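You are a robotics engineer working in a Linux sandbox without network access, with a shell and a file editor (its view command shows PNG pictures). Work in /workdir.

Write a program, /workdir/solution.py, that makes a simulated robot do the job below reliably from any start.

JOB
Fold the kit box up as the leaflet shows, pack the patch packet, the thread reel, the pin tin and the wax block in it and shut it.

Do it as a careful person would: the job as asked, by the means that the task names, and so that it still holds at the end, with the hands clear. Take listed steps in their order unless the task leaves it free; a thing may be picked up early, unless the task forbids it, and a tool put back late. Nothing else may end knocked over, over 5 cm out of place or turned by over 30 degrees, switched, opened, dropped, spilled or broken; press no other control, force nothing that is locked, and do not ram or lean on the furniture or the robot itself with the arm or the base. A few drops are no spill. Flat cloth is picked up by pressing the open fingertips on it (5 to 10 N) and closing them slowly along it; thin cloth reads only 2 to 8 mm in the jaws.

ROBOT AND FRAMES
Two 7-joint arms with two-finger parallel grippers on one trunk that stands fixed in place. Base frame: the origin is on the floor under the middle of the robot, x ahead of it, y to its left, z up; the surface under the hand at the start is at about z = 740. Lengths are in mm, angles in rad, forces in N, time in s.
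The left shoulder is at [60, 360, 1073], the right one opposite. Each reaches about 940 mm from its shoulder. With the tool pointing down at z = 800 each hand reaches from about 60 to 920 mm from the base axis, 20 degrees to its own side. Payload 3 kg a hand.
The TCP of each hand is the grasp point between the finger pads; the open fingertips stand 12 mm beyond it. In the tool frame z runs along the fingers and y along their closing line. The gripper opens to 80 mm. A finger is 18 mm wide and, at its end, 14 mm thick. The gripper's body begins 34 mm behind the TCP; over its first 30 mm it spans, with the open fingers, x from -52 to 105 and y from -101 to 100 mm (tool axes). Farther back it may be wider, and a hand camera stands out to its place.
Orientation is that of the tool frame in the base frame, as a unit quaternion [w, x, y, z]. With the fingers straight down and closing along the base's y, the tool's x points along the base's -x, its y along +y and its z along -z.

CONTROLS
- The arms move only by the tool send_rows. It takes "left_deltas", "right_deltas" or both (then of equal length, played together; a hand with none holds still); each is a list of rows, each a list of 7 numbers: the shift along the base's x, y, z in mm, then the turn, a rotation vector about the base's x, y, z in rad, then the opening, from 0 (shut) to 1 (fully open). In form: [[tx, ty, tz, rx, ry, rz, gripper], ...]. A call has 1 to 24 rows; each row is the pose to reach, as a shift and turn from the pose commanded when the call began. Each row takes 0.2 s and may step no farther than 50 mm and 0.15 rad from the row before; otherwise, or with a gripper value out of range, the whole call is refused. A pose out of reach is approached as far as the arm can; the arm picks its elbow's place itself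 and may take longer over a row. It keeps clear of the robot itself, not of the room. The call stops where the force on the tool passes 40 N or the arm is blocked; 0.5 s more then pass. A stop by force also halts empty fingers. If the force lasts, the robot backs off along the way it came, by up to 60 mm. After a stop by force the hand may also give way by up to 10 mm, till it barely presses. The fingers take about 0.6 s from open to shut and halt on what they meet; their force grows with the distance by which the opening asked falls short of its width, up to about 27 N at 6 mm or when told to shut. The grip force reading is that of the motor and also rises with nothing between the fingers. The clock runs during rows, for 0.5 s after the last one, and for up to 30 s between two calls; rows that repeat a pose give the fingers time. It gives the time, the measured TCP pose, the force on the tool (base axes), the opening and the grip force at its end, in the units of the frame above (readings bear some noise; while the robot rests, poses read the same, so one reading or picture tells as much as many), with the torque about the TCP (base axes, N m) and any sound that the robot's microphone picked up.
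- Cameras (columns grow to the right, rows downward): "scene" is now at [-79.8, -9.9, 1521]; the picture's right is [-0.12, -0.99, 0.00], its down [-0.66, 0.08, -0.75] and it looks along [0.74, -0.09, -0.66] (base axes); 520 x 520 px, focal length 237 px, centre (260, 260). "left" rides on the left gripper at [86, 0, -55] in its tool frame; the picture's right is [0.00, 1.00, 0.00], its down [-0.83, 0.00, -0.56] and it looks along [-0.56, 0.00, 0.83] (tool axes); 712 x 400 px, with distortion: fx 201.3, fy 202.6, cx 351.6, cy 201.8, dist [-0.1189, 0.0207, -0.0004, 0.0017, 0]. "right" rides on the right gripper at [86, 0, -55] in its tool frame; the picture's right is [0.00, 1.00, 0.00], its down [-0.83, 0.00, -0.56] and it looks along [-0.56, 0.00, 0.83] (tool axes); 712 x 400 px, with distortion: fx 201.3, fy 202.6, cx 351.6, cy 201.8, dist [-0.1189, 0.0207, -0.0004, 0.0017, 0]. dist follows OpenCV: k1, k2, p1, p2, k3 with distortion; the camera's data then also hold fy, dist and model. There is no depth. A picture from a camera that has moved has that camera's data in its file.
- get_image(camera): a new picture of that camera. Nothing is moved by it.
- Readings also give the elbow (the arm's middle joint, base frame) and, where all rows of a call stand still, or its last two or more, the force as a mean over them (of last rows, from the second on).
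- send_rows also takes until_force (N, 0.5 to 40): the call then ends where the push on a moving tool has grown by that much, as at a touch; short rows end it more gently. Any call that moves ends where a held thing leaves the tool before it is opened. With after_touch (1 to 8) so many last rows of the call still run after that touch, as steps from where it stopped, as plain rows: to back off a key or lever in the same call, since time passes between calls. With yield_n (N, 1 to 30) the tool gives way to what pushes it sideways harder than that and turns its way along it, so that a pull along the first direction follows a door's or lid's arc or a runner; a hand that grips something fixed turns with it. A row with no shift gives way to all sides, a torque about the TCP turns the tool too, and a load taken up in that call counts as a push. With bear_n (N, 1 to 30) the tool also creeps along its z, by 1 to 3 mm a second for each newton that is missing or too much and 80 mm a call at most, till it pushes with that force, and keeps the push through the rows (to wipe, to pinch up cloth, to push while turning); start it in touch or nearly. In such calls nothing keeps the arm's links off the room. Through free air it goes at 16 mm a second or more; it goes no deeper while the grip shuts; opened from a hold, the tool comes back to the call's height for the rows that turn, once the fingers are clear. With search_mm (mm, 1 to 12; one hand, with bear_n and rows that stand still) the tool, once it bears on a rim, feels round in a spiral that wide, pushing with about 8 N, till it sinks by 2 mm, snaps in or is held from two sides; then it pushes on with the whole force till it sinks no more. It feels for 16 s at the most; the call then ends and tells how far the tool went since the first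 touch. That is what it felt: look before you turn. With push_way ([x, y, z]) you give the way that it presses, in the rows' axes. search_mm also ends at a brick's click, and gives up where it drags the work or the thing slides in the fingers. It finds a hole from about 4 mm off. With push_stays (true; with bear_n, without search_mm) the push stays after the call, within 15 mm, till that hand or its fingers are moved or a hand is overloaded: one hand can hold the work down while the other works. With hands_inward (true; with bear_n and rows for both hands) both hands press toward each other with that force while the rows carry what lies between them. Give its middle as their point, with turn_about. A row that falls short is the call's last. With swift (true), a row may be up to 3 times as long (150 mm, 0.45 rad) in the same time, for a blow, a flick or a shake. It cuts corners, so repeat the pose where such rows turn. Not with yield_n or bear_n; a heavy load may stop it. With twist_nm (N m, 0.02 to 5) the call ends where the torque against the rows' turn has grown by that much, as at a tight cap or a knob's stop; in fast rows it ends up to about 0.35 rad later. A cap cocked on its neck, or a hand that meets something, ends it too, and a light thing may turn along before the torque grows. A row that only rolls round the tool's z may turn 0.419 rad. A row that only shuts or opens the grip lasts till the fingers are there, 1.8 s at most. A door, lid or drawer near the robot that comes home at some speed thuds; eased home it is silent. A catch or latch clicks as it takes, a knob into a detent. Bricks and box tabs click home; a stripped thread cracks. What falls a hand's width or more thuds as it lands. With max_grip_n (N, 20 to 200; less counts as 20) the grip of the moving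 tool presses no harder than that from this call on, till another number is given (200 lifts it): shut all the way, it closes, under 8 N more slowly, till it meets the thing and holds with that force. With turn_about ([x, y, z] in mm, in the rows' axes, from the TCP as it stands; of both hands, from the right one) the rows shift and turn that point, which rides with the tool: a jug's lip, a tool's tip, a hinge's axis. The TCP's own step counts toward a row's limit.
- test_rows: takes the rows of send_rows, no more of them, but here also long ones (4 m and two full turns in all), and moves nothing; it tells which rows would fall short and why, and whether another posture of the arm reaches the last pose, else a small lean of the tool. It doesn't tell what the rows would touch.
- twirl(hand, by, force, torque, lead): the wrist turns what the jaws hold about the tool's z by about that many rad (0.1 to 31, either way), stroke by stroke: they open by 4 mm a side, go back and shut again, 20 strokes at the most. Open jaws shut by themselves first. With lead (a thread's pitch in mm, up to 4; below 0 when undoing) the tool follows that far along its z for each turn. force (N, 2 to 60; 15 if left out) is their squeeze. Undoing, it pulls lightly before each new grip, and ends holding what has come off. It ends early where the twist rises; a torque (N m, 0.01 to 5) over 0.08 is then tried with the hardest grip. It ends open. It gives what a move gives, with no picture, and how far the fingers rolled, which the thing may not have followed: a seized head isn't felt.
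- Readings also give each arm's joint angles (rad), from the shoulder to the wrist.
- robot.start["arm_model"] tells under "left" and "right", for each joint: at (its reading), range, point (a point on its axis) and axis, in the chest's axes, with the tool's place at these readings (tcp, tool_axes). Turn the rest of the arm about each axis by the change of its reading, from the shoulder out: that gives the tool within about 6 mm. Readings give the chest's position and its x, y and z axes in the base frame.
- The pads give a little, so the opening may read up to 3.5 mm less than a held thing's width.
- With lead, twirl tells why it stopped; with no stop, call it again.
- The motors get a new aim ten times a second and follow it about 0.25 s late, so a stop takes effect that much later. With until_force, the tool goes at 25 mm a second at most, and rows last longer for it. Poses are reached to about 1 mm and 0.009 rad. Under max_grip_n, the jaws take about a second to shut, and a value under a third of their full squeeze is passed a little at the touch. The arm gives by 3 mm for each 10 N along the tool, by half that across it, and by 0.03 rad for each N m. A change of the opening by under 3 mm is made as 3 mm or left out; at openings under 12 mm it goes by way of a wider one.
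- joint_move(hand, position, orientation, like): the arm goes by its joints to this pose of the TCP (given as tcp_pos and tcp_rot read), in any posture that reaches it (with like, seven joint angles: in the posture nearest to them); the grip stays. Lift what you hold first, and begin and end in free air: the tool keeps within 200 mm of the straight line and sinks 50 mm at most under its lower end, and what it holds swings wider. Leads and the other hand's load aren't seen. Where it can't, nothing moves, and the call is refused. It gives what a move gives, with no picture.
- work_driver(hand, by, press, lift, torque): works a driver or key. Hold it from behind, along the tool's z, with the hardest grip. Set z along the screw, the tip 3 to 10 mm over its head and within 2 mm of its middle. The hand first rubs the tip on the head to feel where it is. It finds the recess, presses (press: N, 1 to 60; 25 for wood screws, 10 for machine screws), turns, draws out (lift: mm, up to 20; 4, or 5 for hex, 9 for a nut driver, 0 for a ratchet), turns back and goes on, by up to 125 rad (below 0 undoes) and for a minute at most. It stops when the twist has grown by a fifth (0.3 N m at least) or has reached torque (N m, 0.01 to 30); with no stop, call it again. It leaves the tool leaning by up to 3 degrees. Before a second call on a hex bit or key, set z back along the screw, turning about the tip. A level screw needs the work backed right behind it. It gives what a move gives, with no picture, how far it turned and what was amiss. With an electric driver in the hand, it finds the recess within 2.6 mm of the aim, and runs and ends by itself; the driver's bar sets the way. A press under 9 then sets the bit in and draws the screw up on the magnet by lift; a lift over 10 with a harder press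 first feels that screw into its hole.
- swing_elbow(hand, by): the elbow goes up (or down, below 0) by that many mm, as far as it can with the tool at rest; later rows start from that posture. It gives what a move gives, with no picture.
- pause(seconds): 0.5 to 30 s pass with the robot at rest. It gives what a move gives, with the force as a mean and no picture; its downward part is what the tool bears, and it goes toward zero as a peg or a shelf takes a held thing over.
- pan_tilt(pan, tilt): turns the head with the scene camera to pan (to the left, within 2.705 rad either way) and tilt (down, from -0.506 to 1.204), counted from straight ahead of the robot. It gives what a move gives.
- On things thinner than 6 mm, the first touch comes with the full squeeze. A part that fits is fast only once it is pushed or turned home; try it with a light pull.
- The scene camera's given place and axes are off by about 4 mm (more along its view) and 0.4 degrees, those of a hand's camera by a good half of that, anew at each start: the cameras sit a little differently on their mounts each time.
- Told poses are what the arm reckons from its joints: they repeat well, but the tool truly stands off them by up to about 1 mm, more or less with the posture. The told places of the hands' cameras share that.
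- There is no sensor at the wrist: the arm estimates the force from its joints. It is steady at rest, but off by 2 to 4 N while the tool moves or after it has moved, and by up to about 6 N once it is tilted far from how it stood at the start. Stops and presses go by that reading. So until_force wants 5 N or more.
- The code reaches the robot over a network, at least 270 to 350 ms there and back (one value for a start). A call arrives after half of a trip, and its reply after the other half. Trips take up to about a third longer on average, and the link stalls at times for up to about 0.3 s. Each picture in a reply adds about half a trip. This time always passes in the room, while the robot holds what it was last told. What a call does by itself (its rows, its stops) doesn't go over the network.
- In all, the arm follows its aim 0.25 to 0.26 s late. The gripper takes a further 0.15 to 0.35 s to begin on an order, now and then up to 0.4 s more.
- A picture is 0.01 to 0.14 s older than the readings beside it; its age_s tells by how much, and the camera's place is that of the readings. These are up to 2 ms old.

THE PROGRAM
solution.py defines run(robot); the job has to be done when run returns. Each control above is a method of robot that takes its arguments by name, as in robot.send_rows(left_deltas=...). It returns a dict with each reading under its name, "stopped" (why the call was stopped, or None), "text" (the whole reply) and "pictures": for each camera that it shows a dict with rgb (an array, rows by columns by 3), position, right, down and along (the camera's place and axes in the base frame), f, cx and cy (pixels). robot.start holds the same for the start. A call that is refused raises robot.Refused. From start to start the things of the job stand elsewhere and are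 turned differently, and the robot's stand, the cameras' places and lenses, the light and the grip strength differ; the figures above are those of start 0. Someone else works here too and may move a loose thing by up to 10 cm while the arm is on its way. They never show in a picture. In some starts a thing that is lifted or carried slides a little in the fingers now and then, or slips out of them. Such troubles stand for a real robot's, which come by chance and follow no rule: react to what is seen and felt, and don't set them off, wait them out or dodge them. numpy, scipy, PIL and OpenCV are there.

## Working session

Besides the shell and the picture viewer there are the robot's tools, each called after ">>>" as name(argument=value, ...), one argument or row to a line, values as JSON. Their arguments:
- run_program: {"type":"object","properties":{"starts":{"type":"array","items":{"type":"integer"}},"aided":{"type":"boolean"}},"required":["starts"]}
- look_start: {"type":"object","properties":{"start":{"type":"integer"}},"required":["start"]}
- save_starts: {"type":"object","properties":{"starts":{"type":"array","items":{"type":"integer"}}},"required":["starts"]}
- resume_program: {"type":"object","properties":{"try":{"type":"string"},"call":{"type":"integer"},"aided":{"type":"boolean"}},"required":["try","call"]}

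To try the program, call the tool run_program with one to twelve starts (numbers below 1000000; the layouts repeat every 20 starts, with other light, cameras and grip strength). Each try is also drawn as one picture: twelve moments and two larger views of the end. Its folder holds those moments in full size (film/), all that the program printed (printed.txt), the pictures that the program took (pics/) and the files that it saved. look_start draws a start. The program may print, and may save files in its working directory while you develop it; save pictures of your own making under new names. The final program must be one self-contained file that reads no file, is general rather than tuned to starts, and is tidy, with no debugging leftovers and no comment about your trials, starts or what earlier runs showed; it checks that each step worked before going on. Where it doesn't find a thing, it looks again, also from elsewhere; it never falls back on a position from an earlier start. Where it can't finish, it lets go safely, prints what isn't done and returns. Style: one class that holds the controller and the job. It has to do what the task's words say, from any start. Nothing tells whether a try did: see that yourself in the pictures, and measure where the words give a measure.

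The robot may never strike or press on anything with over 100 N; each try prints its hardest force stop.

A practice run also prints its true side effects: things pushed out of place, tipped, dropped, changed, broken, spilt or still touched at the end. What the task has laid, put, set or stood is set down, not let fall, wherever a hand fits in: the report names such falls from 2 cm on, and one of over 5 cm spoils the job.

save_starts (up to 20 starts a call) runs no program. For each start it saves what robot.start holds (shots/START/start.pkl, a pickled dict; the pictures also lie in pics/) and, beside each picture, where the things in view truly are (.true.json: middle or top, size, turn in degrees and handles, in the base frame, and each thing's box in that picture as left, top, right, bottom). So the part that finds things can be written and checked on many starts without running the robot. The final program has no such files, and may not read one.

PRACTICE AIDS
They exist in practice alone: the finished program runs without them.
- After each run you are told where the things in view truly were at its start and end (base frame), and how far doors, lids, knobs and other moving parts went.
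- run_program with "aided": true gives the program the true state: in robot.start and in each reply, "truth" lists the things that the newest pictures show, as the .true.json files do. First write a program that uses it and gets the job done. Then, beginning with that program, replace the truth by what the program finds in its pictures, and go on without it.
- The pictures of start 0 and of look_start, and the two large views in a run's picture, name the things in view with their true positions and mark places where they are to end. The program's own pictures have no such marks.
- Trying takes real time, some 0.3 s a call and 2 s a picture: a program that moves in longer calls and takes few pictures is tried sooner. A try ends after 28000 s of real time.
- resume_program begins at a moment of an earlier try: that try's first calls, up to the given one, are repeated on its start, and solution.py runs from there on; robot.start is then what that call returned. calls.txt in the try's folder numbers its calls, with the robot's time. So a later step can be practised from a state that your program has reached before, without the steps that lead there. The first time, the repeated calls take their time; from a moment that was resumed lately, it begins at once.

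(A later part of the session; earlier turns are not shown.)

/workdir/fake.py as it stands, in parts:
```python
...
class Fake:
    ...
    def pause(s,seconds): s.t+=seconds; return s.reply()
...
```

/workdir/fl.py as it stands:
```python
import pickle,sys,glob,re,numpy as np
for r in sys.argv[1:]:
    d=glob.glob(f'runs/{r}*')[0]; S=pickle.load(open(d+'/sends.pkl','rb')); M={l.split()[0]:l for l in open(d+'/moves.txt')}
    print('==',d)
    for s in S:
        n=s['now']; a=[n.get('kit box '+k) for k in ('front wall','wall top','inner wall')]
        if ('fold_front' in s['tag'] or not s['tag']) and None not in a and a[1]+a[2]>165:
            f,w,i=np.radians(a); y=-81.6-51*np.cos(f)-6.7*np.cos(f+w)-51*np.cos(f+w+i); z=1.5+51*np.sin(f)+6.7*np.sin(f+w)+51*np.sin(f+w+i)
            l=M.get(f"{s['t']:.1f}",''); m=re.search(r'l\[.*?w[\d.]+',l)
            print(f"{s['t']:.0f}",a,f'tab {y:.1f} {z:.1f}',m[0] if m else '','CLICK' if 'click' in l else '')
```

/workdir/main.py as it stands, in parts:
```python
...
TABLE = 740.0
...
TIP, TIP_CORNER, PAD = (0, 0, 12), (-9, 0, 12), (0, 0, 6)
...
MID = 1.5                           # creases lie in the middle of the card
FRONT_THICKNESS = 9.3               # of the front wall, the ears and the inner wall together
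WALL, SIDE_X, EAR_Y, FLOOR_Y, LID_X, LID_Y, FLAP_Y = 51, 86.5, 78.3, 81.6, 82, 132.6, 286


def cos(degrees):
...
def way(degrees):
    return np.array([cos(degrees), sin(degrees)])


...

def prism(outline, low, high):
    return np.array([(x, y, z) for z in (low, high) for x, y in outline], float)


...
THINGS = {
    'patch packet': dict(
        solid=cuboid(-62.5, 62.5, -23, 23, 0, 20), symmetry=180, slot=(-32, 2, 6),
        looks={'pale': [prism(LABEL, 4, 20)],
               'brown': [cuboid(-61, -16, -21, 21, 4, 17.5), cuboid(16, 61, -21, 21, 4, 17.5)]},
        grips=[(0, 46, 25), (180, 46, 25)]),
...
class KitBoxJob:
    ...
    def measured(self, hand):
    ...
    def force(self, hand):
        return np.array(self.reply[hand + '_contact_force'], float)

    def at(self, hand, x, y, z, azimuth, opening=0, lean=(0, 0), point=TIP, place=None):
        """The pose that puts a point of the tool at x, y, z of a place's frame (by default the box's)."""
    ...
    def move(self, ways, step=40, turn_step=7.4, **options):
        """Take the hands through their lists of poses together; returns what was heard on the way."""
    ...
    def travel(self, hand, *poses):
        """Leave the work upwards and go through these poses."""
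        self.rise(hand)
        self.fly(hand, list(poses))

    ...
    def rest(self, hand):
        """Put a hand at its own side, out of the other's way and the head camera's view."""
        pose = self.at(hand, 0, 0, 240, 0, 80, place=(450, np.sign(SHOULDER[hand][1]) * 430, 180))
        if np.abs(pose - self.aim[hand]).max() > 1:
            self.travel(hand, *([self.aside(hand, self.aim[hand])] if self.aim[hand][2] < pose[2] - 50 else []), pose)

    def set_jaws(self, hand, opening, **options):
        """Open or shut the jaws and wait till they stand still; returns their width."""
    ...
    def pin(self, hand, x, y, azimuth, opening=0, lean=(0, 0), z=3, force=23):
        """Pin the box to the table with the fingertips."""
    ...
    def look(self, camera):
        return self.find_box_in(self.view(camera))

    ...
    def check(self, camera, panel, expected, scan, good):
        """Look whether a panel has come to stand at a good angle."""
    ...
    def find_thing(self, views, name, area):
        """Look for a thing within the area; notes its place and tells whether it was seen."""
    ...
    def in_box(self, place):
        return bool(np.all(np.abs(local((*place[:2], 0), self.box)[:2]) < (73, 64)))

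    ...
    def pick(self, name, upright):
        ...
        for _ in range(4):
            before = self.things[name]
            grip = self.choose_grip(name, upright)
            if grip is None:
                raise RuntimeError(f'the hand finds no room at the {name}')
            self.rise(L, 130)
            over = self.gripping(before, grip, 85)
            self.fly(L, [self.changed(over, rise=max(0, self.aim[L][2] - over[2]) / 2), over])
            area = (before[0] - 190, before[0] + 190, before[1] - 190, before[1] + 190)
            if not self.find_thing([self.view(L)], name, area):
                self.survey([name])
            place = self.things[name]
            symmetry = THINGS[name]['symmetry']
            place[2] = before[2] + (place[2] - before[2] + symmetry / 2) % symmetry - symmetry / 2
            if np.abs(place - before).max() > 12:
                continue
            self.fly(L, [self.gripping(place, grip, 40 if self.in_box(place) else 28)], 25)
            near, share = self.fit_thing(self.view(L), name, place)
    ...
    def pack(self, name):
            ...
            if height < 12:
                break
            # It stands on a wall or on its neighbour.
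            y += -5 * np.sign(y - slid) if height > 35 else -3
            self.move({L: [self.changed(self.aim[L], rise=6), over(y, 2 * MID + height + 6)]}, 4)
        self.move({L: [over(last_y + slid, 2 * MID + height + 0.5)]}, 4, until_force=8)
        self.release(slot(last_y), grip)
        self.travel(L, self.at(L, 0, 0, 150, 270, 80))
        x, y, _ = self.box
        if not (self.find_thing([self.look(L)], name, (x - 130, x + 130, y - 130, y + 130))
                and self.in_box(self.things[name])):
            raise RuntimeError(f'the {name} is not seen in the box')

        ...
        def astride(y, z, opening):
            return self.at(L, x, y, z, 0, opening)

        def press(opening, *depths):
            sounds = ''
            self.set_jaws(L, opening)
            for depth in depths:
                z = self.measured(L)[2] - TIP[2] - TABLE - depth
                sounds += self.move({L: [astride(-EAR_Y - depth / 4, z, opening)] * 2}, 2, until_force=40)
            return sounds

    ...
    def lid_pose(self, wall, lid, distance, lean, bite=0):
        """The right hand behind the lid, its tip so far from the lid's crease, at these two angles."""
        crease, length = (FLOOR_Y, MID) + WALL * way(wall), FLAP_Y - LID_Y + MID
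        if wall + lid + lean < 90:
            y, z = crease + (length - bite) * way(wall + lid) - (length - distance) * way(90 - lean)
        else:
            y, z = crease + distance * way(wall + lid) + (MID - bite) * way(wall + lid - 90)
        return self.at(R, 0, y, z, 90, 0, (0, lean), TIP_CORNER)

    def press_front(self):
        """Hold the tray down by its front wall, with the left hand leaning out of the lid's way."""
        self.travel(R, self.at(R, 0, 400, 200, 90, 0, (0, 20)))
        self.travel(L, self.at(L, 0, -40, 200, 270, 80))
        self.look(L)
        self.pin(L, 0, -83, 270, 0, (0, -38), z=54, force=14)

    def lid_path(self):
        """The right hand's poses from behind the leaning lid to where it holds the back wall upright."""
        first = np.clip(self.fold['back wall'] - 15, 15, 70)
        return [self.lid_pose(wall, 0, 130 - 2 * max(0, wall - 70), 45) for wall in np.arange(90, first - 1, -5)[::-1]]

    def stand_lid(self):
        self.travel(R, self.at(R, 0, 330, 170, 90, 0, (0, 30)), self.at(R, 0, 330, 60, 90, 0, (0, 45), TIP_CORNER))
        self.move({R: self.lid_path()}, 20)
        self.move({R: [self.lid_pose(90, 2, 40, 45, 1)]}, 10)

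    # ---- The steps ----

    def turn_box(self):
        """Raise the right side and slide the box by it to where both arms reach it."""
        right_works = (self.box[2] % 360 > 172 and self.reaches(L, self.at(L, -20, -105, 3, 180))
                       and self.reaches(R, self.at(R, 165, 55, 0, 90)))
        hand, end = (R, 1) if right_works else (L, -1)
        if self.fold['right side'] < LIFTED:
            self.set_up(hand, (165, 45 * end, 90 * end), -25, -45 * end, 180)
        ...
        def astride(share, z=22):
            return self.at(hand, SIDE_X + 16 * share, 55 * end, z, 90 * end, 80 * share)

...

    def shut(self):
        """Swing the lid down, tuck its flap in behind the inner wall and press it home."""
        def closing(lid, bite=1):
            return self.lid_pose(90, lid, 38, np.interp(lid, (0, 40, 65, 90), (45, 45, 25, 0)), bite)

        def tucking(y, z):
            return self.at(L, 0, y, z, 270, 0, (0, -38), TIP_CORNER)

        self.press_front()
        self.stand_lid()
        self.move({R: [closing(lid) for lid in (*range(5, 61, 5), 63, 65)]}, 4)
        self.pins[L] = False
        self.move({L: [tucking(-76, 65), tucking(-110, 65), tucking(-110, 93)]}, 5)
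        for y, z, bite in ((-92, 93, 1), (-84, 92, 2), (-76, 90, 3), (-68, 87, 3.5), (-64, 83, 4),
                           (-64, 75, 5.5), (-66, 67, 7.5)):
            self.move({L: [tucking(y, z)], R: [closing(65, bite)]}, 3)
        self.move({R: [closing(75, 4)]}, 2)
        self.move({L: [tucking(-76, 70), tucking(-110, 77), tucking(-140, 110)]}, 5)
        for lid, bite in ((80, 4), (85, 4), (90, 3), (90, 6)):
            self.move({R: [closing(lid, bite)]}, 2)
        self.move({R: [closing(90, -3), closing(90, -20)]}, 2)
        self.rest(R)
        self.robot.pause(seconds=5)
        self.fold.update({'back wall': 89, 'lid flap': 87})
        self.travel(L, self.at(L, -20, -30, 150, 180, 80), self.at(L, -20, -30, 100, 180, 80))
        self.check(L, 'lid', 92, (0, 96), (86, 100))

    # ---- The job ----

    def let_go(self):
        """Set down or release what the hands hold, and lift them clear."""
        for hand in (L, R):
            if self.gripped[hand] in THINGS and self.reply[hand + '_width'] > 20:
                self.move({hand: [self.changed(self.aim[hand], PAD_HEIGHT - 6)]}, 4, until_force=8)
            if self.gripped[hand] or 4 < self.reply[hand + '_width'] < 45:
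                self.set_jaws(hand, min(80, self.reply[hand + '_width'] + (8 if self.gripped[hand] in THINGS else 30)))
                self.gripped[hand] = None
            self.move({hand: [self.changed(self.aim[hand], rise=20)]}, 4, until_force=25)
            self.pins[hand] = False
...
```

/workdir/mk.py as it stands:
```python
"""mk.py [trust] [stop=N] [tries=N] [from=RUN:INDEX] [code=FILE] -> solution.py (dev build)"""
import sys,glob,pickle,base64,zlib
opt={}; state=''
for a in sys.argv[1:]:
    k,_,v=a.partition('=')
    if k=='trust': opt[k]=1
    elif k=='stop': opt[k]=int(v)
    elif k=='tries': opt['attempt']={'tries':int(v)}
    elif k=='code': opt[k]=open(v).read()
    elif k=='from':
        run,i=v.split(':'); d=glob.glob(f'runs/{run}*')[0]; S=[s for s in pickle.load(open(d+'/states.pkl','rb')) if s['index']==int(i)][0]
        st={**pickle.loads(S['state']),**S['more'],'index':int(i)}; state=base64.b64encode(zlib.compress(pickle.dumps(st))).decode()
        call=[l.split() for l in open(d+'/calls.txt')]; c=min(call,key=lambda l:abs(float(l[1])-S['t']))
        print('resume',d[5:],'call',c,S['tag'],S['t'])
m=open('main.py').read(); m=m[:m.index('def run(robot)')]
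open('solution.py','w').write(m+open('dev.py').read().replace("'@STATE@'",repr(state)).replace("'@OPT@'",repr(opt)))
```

```bash
cd /workdir && python3 fl.py 059; ./G 045_start17 '#21' | head -60; ./G 044_start3 '#21' | head -40
```

```text
== runs/059_start7
556 [90.0, 70.8, 109.3] tab -75.4 3.7 l[18.3 -78 14.5] e[0.3 -0.7 1.5] F[-0 -3 6] w9.2 
558 [90.0, 70.8, 109.3] tab -75.4 3.7 l[18.4 -78 14.5] e[0.4 -0.7 1.5] F[-0 -3 6] w9.2 
560 [89.8, 69.8, 108.6] tab -73.9 3.9 l[18.7 -78 14.4] e[0.7 -0.7 1.4] F[-0 -2 0] w14.2 
561 [89.8, 69.8, 108.5] tab -73.8 3.9 l[17.6 -77.7 9.6] e[-0.3 -0.4 2.6] F[0 -3 7] w14.2 
563 [90.0, 70.8, 109.4] tab -75.5 3.7 l[17.3 -78.4 9.7] e[-0.6 -0 2.7] F[0 -3 8] w9.2 
564 [90.0, 70.8, 109.4] tab -75.5 3.7 l[17.3 -78.4 9.7] e[-0.6 -0 2.7] F[0 -3 8] w9.1 
566 [90.0, 70.8, 109.3] tab -75.4 3.7 l[17.3 -78.4 9.6] e[-0.6 2.5 9.9] F[3 -2 25] w9.2 
568 [89.8, 69.7, 108.7] tab -73.9 3.9 l[17.4 -77.5 9.6] e[-0.5 2.3 9.9] F[0 -1 2] w14.2 
570 [89.8, 70.2, 108.1] tab -73.8 3.8 l[17.4 -77.3 9.5] e[-0.5 3.4 13.9] F[2 -0 31] w14.2 
572 [89.8, 69.9, 108.3] tab -73.7 3.9 l[18.1 -78.3 10.6] e[0.2 -1 -0.4] F[-0 -1 1] w14.2 
573 [89.8, 69.9, 108.3] tab -73.7 3.9 l[18.1 -78.2 10.6] e[0.2 -0.9 -0.4] F[-0 -1 1] w14.2 
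575 [89.8, 69.9, 108.2] tab -73.6 3.9 l[17.8 -78.1 9.5] e[-0.1 -0.8 2.5] F[1 -3 8] w14.2 
576 [89.9, 69.4, 109.1] tab -74.0 3.9 l[17.6 -77.8 9.6] e[-0.3 -0.5 2.6] F[2 -3 8] w10.2 
578 [89.9, 69.5, 109.1] tab -74.1 3.9 l[17.5 -77.8 9.5] e[-0.4 2 9.9] F[4 -2 25] w10.2 
580 [89.9, 69.5, 109.1] tab -74.1 3.9 l[17.4 -77.8 9.4] e[-0.5 3 13.9] F[4 -1 34] w10.2 
581 [89.9, 69.6, 109.1] tab -74.2 3.9 l[17.4 -77.8 9.4] e[-0.5 3.4 16 ] F[2 0 38] w10.2 
583 [89.8, 69.5, 109.2] tab -74.2 3.9 l[17.7 -78.3 9.6] e[-1.2 3 16.2] F[0 -0 1] w14.2 
585 [89.8, 70.1, 108.5] tab -74.1 3.8 l[17.6 -78 9.5] e[-1.3 2.7 13.9] F[1 -1 32] w14.2 
587 [89.8, 69.7, 108.7] tab -73.9 3.9 l[18.1 -78.5 9.6] e[0.2 -1.2 -1.4] F[1 -0 1] w14.2 
588 [89.8, 69.7, 108.7] tab -73.9 3.9 l[18 -78.5 9.6] e[0.1 -1.2 -1.4] F[1 -1 1] w14.2 
590 [89.8, 69.7, 108.6] tab -73.8 3.9 l[17.8 -78.3 9.5] e[-0.1 -1 2.5] F[3 -3 8] w14.2 
591 [89.7, 77.3, 103.0] tab -75.3 3.0 l[17.7 -78.8 8.6] e[-0.2 -0.4 1.6] F[1 -1 6] w9.5 
593 [89.6, 82.2, 98.2] tab -75.3 2.5 l[17.7 -78.9 8.1] e[-0.2 1.9 9.5] F[0 1 22] w9.5 CLICK
595 [89.5, 90.7, 89.8] tab -75.3 1.5 l[17.5 -79.1 7.2] e[-0.4 2.7 13.1] F[1 1 30] w9.6 
597 [89.5, 91.1, 89.4] tab -75.3 1.4 l[17.5 -79.1 7.1] e[-0.4 3.2 15.9] F[3 -2 38] w9.6 
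599 [89.4, 90.1, 89.1] tab -74.2 1.6 l[17.7 -77.9 7.4] e[-1.2 3.4 16.2] F[1 -1 0] w13.5 
600 [89.9, 90.1, 89.1] tab -74.2 1.5 l[17.7 -77.5 7.2] e[-1.2 3.2 13.8] F[1 -1 32] w13.5 
602 [89.4, 90.2, 89.0] tab -74.2 1.6 l[18.8 -78.2 10 ] e[-0.2 -0.9 -1 ] F[1 -0 0] w13.5 
604 [89.4, 90.2, 89.0] tab -74.2 1.6 l[18.9 -78.1 10 ] e[-0.1 -0.8 -1 ] F[1 -0 0] w39.5 
606 [89.4, 90.2, 89.0] tab -74.2 1.6 l[19 -78.7 103.9] e[-0 -1.4 -1.1] F[-1 -1 1] w39.5 
607 [89.4, 90.2, 89.0] tab -74.2 1.6 l[19 -60.5 149.2] e[-0 -1.5 -0.8] F[0 -0 2] w79.5 
#21 t=1268 shut
1272.3 press_front:1088 r[1.3 400.2 199.4] e[0.1 -0.1 -0.6] F[0 1 -0] w0.0 | [477 47 -179] WT76 IW103 FW90 RS89 LS89 RFE90 LFE90 LBE91 RBE88 BW41
1273.6 press_front:1089 l[0.4 -40.1 199.6] e[-0.2 -0.4 -0.4] F[-4 0 -2] w80.0 | LF71
p108 box [-1.4 -0.3 -0] 0.90
1276.3 stand_by:325 l[-1.6 -263.9 152.3] e[0.2 -1.1 -0.2] F[-1 1 -0] w0.0 | 
stand_by left 2.7s elbow 73 [-1.8 1.2 1.4 2.6 -0.9 0.8 -1.1] [-0.2 1.1 -0.2 0 -0.3 -0.2]
1278.3 pin:356 l[1.8 -82.9 109.3] e[0.4 -0.1 0.3] F[-2 -0 1] w0.0 | 
1279.5 pin:357 l[1.3 -83 62.9] e[-0.1 -0.2 -0.1] F[0 -0 0] w0.0 | 
1283.0 pin:361 l[1.2 -83.4 52.4] e[-0.2 -0.6 1.9] F[0 -0 8] w0.0 | 
1284.2 pin:364 l[1.2 -83.4 52.3] e[-0.2 -0.6 4.8] F[1 -2 12] w0.0 | 
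elb 73/64
1286.1 stand_lid:1099 l[1.2 -83.3 52.2] e[-0.2 -0.5 4.7] F[1 -3 13] w0.0 r[1 336.4 53.3] e[-0.4 -0.2 -0.4] F[0 1 1] w0.0 | 
1290.4 stand_lid:1100 l[1.1 -83.3 52.2] e[-0.3 -0.5 4.7] F[1 -2 13] w0.0 r[1.4 89.8 135.7] e[0 0.1 -0.4] F[0 2 1] w0.0 | L5 RLW101 LLW90 BW87
1292.5 stand_lid:1101 l[1.1 -83.1 52.2] e[-0.3 -0.3 4.7] F[1 -2 13] w0.0 r[2 88.1 85.6] e[0.6 0.8 -0.5] F[0 2 1] w0.0 | BW90 RBE90
1296.2 shut:1277 l[1.1 -83.1 52.2] e[-0.3 -0.3 4.7] F[1 -2 12] w0.0 r[1.4 56.3 66.6] e[-0 0.5 1.4] F[0 3 4] w0.0 | L64
1300.3 shut:1279 l[1.4 -117.2 87.4] e[0 -0.3 -0] F[-1 -0 0] w0.0 | 
1302.3 shut:1282 l[1 -99.7 87.5] e[-0.4 -0.8 0.1] F[-1 -1 2] w0.0 r[1.4 55.8 66.3] e[-0 0 1.1] F[1 1 6] w0.0 | 
1303.8 shut:1282 l[1.2 -91.3 87] e[-0.1 -0.4 0.6] F[-2 -2 2] w0.0 r[1.6 55.5 65.9] e[0.2 0.2 1.6] F[1 2 7] w0.0 | L67
1305.2 shut:1282 l[1.7 -83.6 84.9] e[0.3 -0.7 0.5] F[-1 -1 1] w0.0 r[1.5 55 64.6] e[0.1 0.1 1.2] F[0 1 5] w0.0 | L70
1306.7 shut:1282 l[0.3 -76.4 81.9] e[-1.1 -1.5 0.5] F[-2 -4 2] w0.0 r[1.4 55.5 63.6] e[-0 0.8 0.7] F[-0 3 5] w0.0 | LF86 L74
1308.0 shut:1282 l[-0.2 -75 78.8] e[-1.5 -4.1 1.4] F[-2 -8 6] w0.0 r[0.9 57 64] e[-0.5 2.4 1.5] F[3 6 6] w0.0 | LF82 L78 BW86
1309.4 shut:1282 l[-0.2 -75.6 77.9] e[-1.4 -4.8 8.4] F[-1 -10 23] w0.0 r[0.9 56.9 63.8] e[-0.5 2.9 2.7] F[3 10 10] w0.0 | LBE89
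1310.9 shut:1282 l[-0.6 -78.2 70.8] e[-1.9 -5.5 9.3] F[-2 -14 26] w0.0 r[0.9 56.8 63.7] e[-0.5 3.7 4.4] F[4 13 15] w0.0 | 
1312.2 shut:1283 r[0.9 56.5 62.9] e[-0.5 3.2 5.3] F[3 12 14] w0.0 | 
1316.8 shut:1284 l[1.3 -147.2 104.5] e[-0.1 -0.3 0.1] F[-2 1 2] w0.0 | L82 BW89 LF64
1318.1 shut:1286 r[1 52.3 58.6] e[-0.3 -0.6 3.5] F[1 1 9] w0.0 | L84 LF57
1319.3 shut:1286 r[1 51.8 57.2] e[-0.4 -0.9 4.6] F[0 2 10] w0.0 | LF48
1320.4 shut:1286 r[1 51 56.7] e[-0.4 -1.8 5.7] F[1 3 16] w0.0 | L86 LF38
1321.7 shut:1286 r[0.9 51 56.2] e[-0.5 -1.8 8.2] F[2 4 22] w0.0 | LF31
1325.4 shut:1287 r[0.3 54 74.4] e[-0.2 0.1 0.4] F[1 1 -1] w0.0 | [476 48 -179] L70 BW85 LF54
1326.4 rest:338 r[-0 55.8 104.7] e[-0.5 0.9 -0.3] F[-1 1 1] w0.0 | [476 49 -179] L57 BW76
1330.9 rest:338 r[34.8 478.7 239.7] e[0.5 0.3 -0.3] F[0 -1 1] w79.8 | 
1341.8 shut:1291 l[-19.5 -27.8 100] e[0.2 -0.1 0] F[-3 -2 -0] w80.0 | L47
p109 box [0.4 -0.7 0.1] 0.59
p109 L 88/47.4
!! shut : the lid stands at 47 degrees
1344.4 let_go:1304 l[-20 -28 120.1] e[-0.3 -0.3 0.1] F[-4 -1 -1] w80.0 | 
1346.2 let_go:1304 r[33.7 479.3 260.1] e[-0.6 0.8 0.1] F[1 -0 -1] w79.8 | 
1350.2 press_front:1088 r[-1.4 400.7 199.5] e[-0.3 -0.1 -0.5] F[-0 0 0] w0.0 | 
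1353.7 press_front:1089 l[-0.1 -39.3 199.9] e[0.3 0 -0.1] F[-1 0 -2] w80.0 | 
p110 box [0.4 -0.7 0.1] 0.37 NOFIT
1356.5 stand_by:325 l[-3.2 -263.6 152.4] e[-0.1 -0.6 -0.1] F[-1 0 0] w0.0 | 
stand_by left 2.8s elbow 73 [-1.8 1.2 1.4 2.6 -0.9 0.8 -1.1] [0.1 0.6 -0.1 -0.3 0.1 -0.2]
1359.1 pin:356 l[-0.1 -85.1 109.5] e[-0.1 -2 0.5] F[0 -0 0] w0.0 | 
1361.0 pin:356 l[-0.2 -81.6 108.4] e[-0.2 1.4 -0.7] F[0 -0 1] w0.0 | 
1362.3 pin:357 l[0.3 -81.1 62.7] e[0.4 1.9 -0.4] F[-1 -1 1] w0.0 | RBE88 BW46
1365.8 pin:361 l[0.5 -81.3 53.8] e[-0.4 1.7 3.2] F[1 -1 9] w0.0 | [477 49 -179]
1367.0 pin:364 l[0.5 -81.3 53.7] e[-0.4 1.7 5.8] F[2 -2 17] w0.0 | 
elb 73/69
1369.0 stand_lid:1099 l[0.5 -81.2 53.5] e[-0.4 1.8 5.6] F[1 -2 17] w0.0 r[1.4 337 52.9] e[0.3 0.6 -0.7] F[2 1 0] w0.0 | 
1372.9 stand_lid:1100 l[0.5 -82.5 53.5] e[-0.5 1.5 5.6] F[1 -1 16] w0.0 r[0.5 88.6 135.8] e[-0.5 0.2 -0.3] F[0 2 0] w0.0 | [477 48 -179] L52 BW55
1374.9 stand_lid:1101 l[0.5 -82.5 53.5] e[-0.5 1.5 5.6] F[1 -3 17] w0.0 r[0.7 87.5 87.2] e[-0.3 1.5 1.1] F[0 4 5] w0.0 | L62 BW59
1377.6 shut:1277 l[-1.5 -78.6 56] e[-2.2 -2.6 8.1] F[-0 -7 8] w0.0 r[0.1 82.1 87.3] e[-2.9 23.2 19.6] F[2 1 2] w0.0 stopped in row 10 (right hand): the force on the tool passed its limit at 45 N | [478 56 -178] L59 BW65 
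!! shut : stopped in row 10 (right hand): the force on the tool passed its limit at 45 N
1379.4 let_go:1304 l[-1.3 -78.5 74.8] e[0.2 0.1 -1.2] F[-2 -0 -2] w0.0 | 
1380.7 let_go:1306 l[-1.2 -78.5 130.9] e[0.3 0.1 -1.7] F[-2 -1 2] w0.0 | LLW88
1382.6 let_go:1304 r[-0.4 81.8 106.6] e[-0.5 -0.4 -0.7] F[0 -0 -0] w0.0 | L57 BW60 RBE91 LBE91
1383.7 let_go:1306 r[0.5 81.9 133] e[0.4 -0.2 -0.6] F[1 2 -1] w0.0 | L55 BW56
[478 56 -178] L55 LF55 WT76 RLW101 LLW88 IW103 FW90 BW56 LFE90 RFE90
#22 t=1384 rest right
#21 t=1310 shut
1315.5 press_front:1055 r[0.5 401.3 199] e[-0.3 -0.2 -1] F[2 -1 -1] w0.0 | [429 50 -158] WT78 IW101 FW90 LS89 RS89 LBE91 LFE90 RBE91 RFE90 BW39
1317.0 press_front:1056 l[0.5 -38.5 199.9] e[0.2 0 -0.1] F[1 2 -1] w79.4 | LF70
p113 box [-0.2 -1.5 0.2] 0.88
1319.7 stand_by:320 l[-126.7 -224.4 152.4] e[0.3 -0.3 -0.2] F[1 2 -0] w40.3 | RLW101
stand_by left 2.7s elbow 56 [-1.8 0.9 1.4 2.8 -0.8 0.3 -0.9] [-0.4 0.2 -0.2 0.1 -0.2 0.4]
1321.6 pin:345 l[0.1 -82.4 108.8] e[-0.8 -0.7 -0.2] F[2 1 -0] w0.0 | 
1322.8 pin:346 l[0.6 -82.2 62.8] e[-0.4 -0.5 -0.2] F[1 0 1] w0.0 | 
1326.5 pin:350 l[1.5 -82 53.3] e[0.5 -0.3 2.7] F[2 1 6] w0.0 | 
1328.1 pin:353 l[1.3 -82 53] e[0.4 -0.5 8.6] F[2 1 26] w0.0 | 
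elb 45/56
1330.0 stand_lid:1066 l[1.3 -82.1 52.9] e[0.3 -0.6 8.5] F[2 -1 26] w0.0 r[-0.1 337.4 53.3] e[0.2 -0.2 -0.3] F[2 -2 0] w0.0 | 
1334.5 stand_lid:1067 l[1.3 -82.1 52.9] e[0.3 -0.6 8.5] F[2 -0 26] w0.0 r[1.4 90.9 135.4] e[1 0.1 -0.7] F[1 -0 3] w0.0 | L5 LLW90 BW87
1336.5 stand_lid:1068 l[1.3 -82.1 52.9] e[0.3 -0.6 8.5] F[2 -1 25] w0.0 r[1.2 88.8 85.6] e[0.8 0.4 -0.5] F[-0 -2 1] w0.0 | BW89
1340.2 shut:1242 l[1.2 -82.2 52.8] e[0.3 -0.6 8.4] F[3 -1 26] w0.0 r[0.6 57.7 66.1] e[0 0.8 0.9] F[2 2 2] w0.0 | L64
1344.5 shut:1244 l[1.7 -116.2 87.1] e[0.7 -0.4 -0.3] F[1 -0 -1] w0.0 | 
1346.6 shut:1247 l[1.2 -97.5 87.4] e[0.2 0.3 -0] F[1 0 -0] w0.0 r[0.4 57.3 66] e[-0.1 0.5 0.8] F[3 1 2] w0.0 | 
1348.0 shut:1247 l[1.5 -89.7 86.4] e[0.6 0.1 -0] F[2 -1 -0] w0.0 r[0.5 57.2 65.8] e[-0.1 0.8 1.5] F[0 0 3] w0.0 | 
1349.5 shut:1247 l[1.4 -82.4 84.8] e[0.4 -0.6 0.4] F[1 -2 -1] w0.0 r[0.6 56.5 64.4] e[0.1 0.5 1] F[1 1 4] w0.0 | LF72 L70
1350.9 shut:1247 l[1 -75 82.7] e[0.1 -1.2 1.3] F[1 -4 0] w0.0 r[0.7 57.2 63.7] e[0.1 1.4 0.8] F[0 3 2] w0.0 | LF87 L75
1352.2 shut:1247 l[1.8 -71.2 77.8] e[0.8 -1.4 0.4] F[2 -3 0] w0.0 r[0.7 57.5 63.9] e[0.1 1.9 1.4] F[1 1 7] w0.0 | LF105
1353.7 shut:1247 l[2 -70.7 69.5] e[1.1 -0.9 0.1] F[2 -2 0] w0.0 r[0.5 55.5 63.6] e[0 0.6 2.5] F[1 -0 8] w0.0 | LF113
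1355.2 shut:1247 l[1.5 -72.5 61.8] e[0.5 -0.7 0.4] F[2 -2 0] w0.0 r[0.6 54.5 62.3] e[0 0.5 3] F[1 -0 9] w0.0 | L78
1356.4 shut:1248 r[0.4 54.6 60.3] e[-0.1 0.4 2.7] F[2 2 9] w0.0 | L80
1361.6 shut:1249 l[1.9 -146.5 104.6] e[0.7 -0.8 0.2] F[1 0 -1] w0.0 | L83 LF95
1362.9 shut:1251 r[0.3 53.3 57.3] e[-0.3 -0.6 2.2] F[2 2 8] w0.0 | L86 LF93
1364.1 shut:1251 r[0.2 53.1 54.8] e[-0.4 -0.7 2.3] F[2 0 5] w0.0 | L91
1365.2 shut:1251 r[0.4 53.4 53.6] e[-0.1 -0.5 2.6] F[0 -0 8] w0.0 | L93
1366.5 shut:1251 r[0.2 53 53.3] e[-0.3 -1 5.3] F[2 -0 15] w0.0 | 
1370.1 shut:1252 r[0.8 53.7 73.6] e[0.3 -0.2 -0.4] F[1 -2 -2] w0.0 | RBE89
1371.2 rest:333 r[0.7 54.1 104.1] e[0.1 0.2 -0.9] F[-0 -1 -2] w0.0 | LF87
1376.3 rest:333 r[161.2 452.9 239.6] e[0.9 -0 -0.4] F[-1 -3 -1] w80.0 | 
1387.1 shut:1256 l[-19.1 -28.6 100.1] e[0.1 0.1 0.1] F[-0 -0 2] w80.0 | 
p114 box [0.4 -2.6 -0.5] 0.74
p114 L 92/93.2
[429 50 -158] L93 WT78 LF87 IW101 FW90 LFE90 LLW90 LS90 RFE90 RLW101
#22 t=1387 rest right
#23 t=1387 rest left
1393.5 rest:333 l[-154.3 -322.4 227.8] e[0.3 0.6 0.1] F[1 2 -0] w80.0 | 
1395.0 rest:333 l[-161.9 -344.4 240.3] e[-0.1 0 0.3] F[0 -0 -1] w80.0 | 
```

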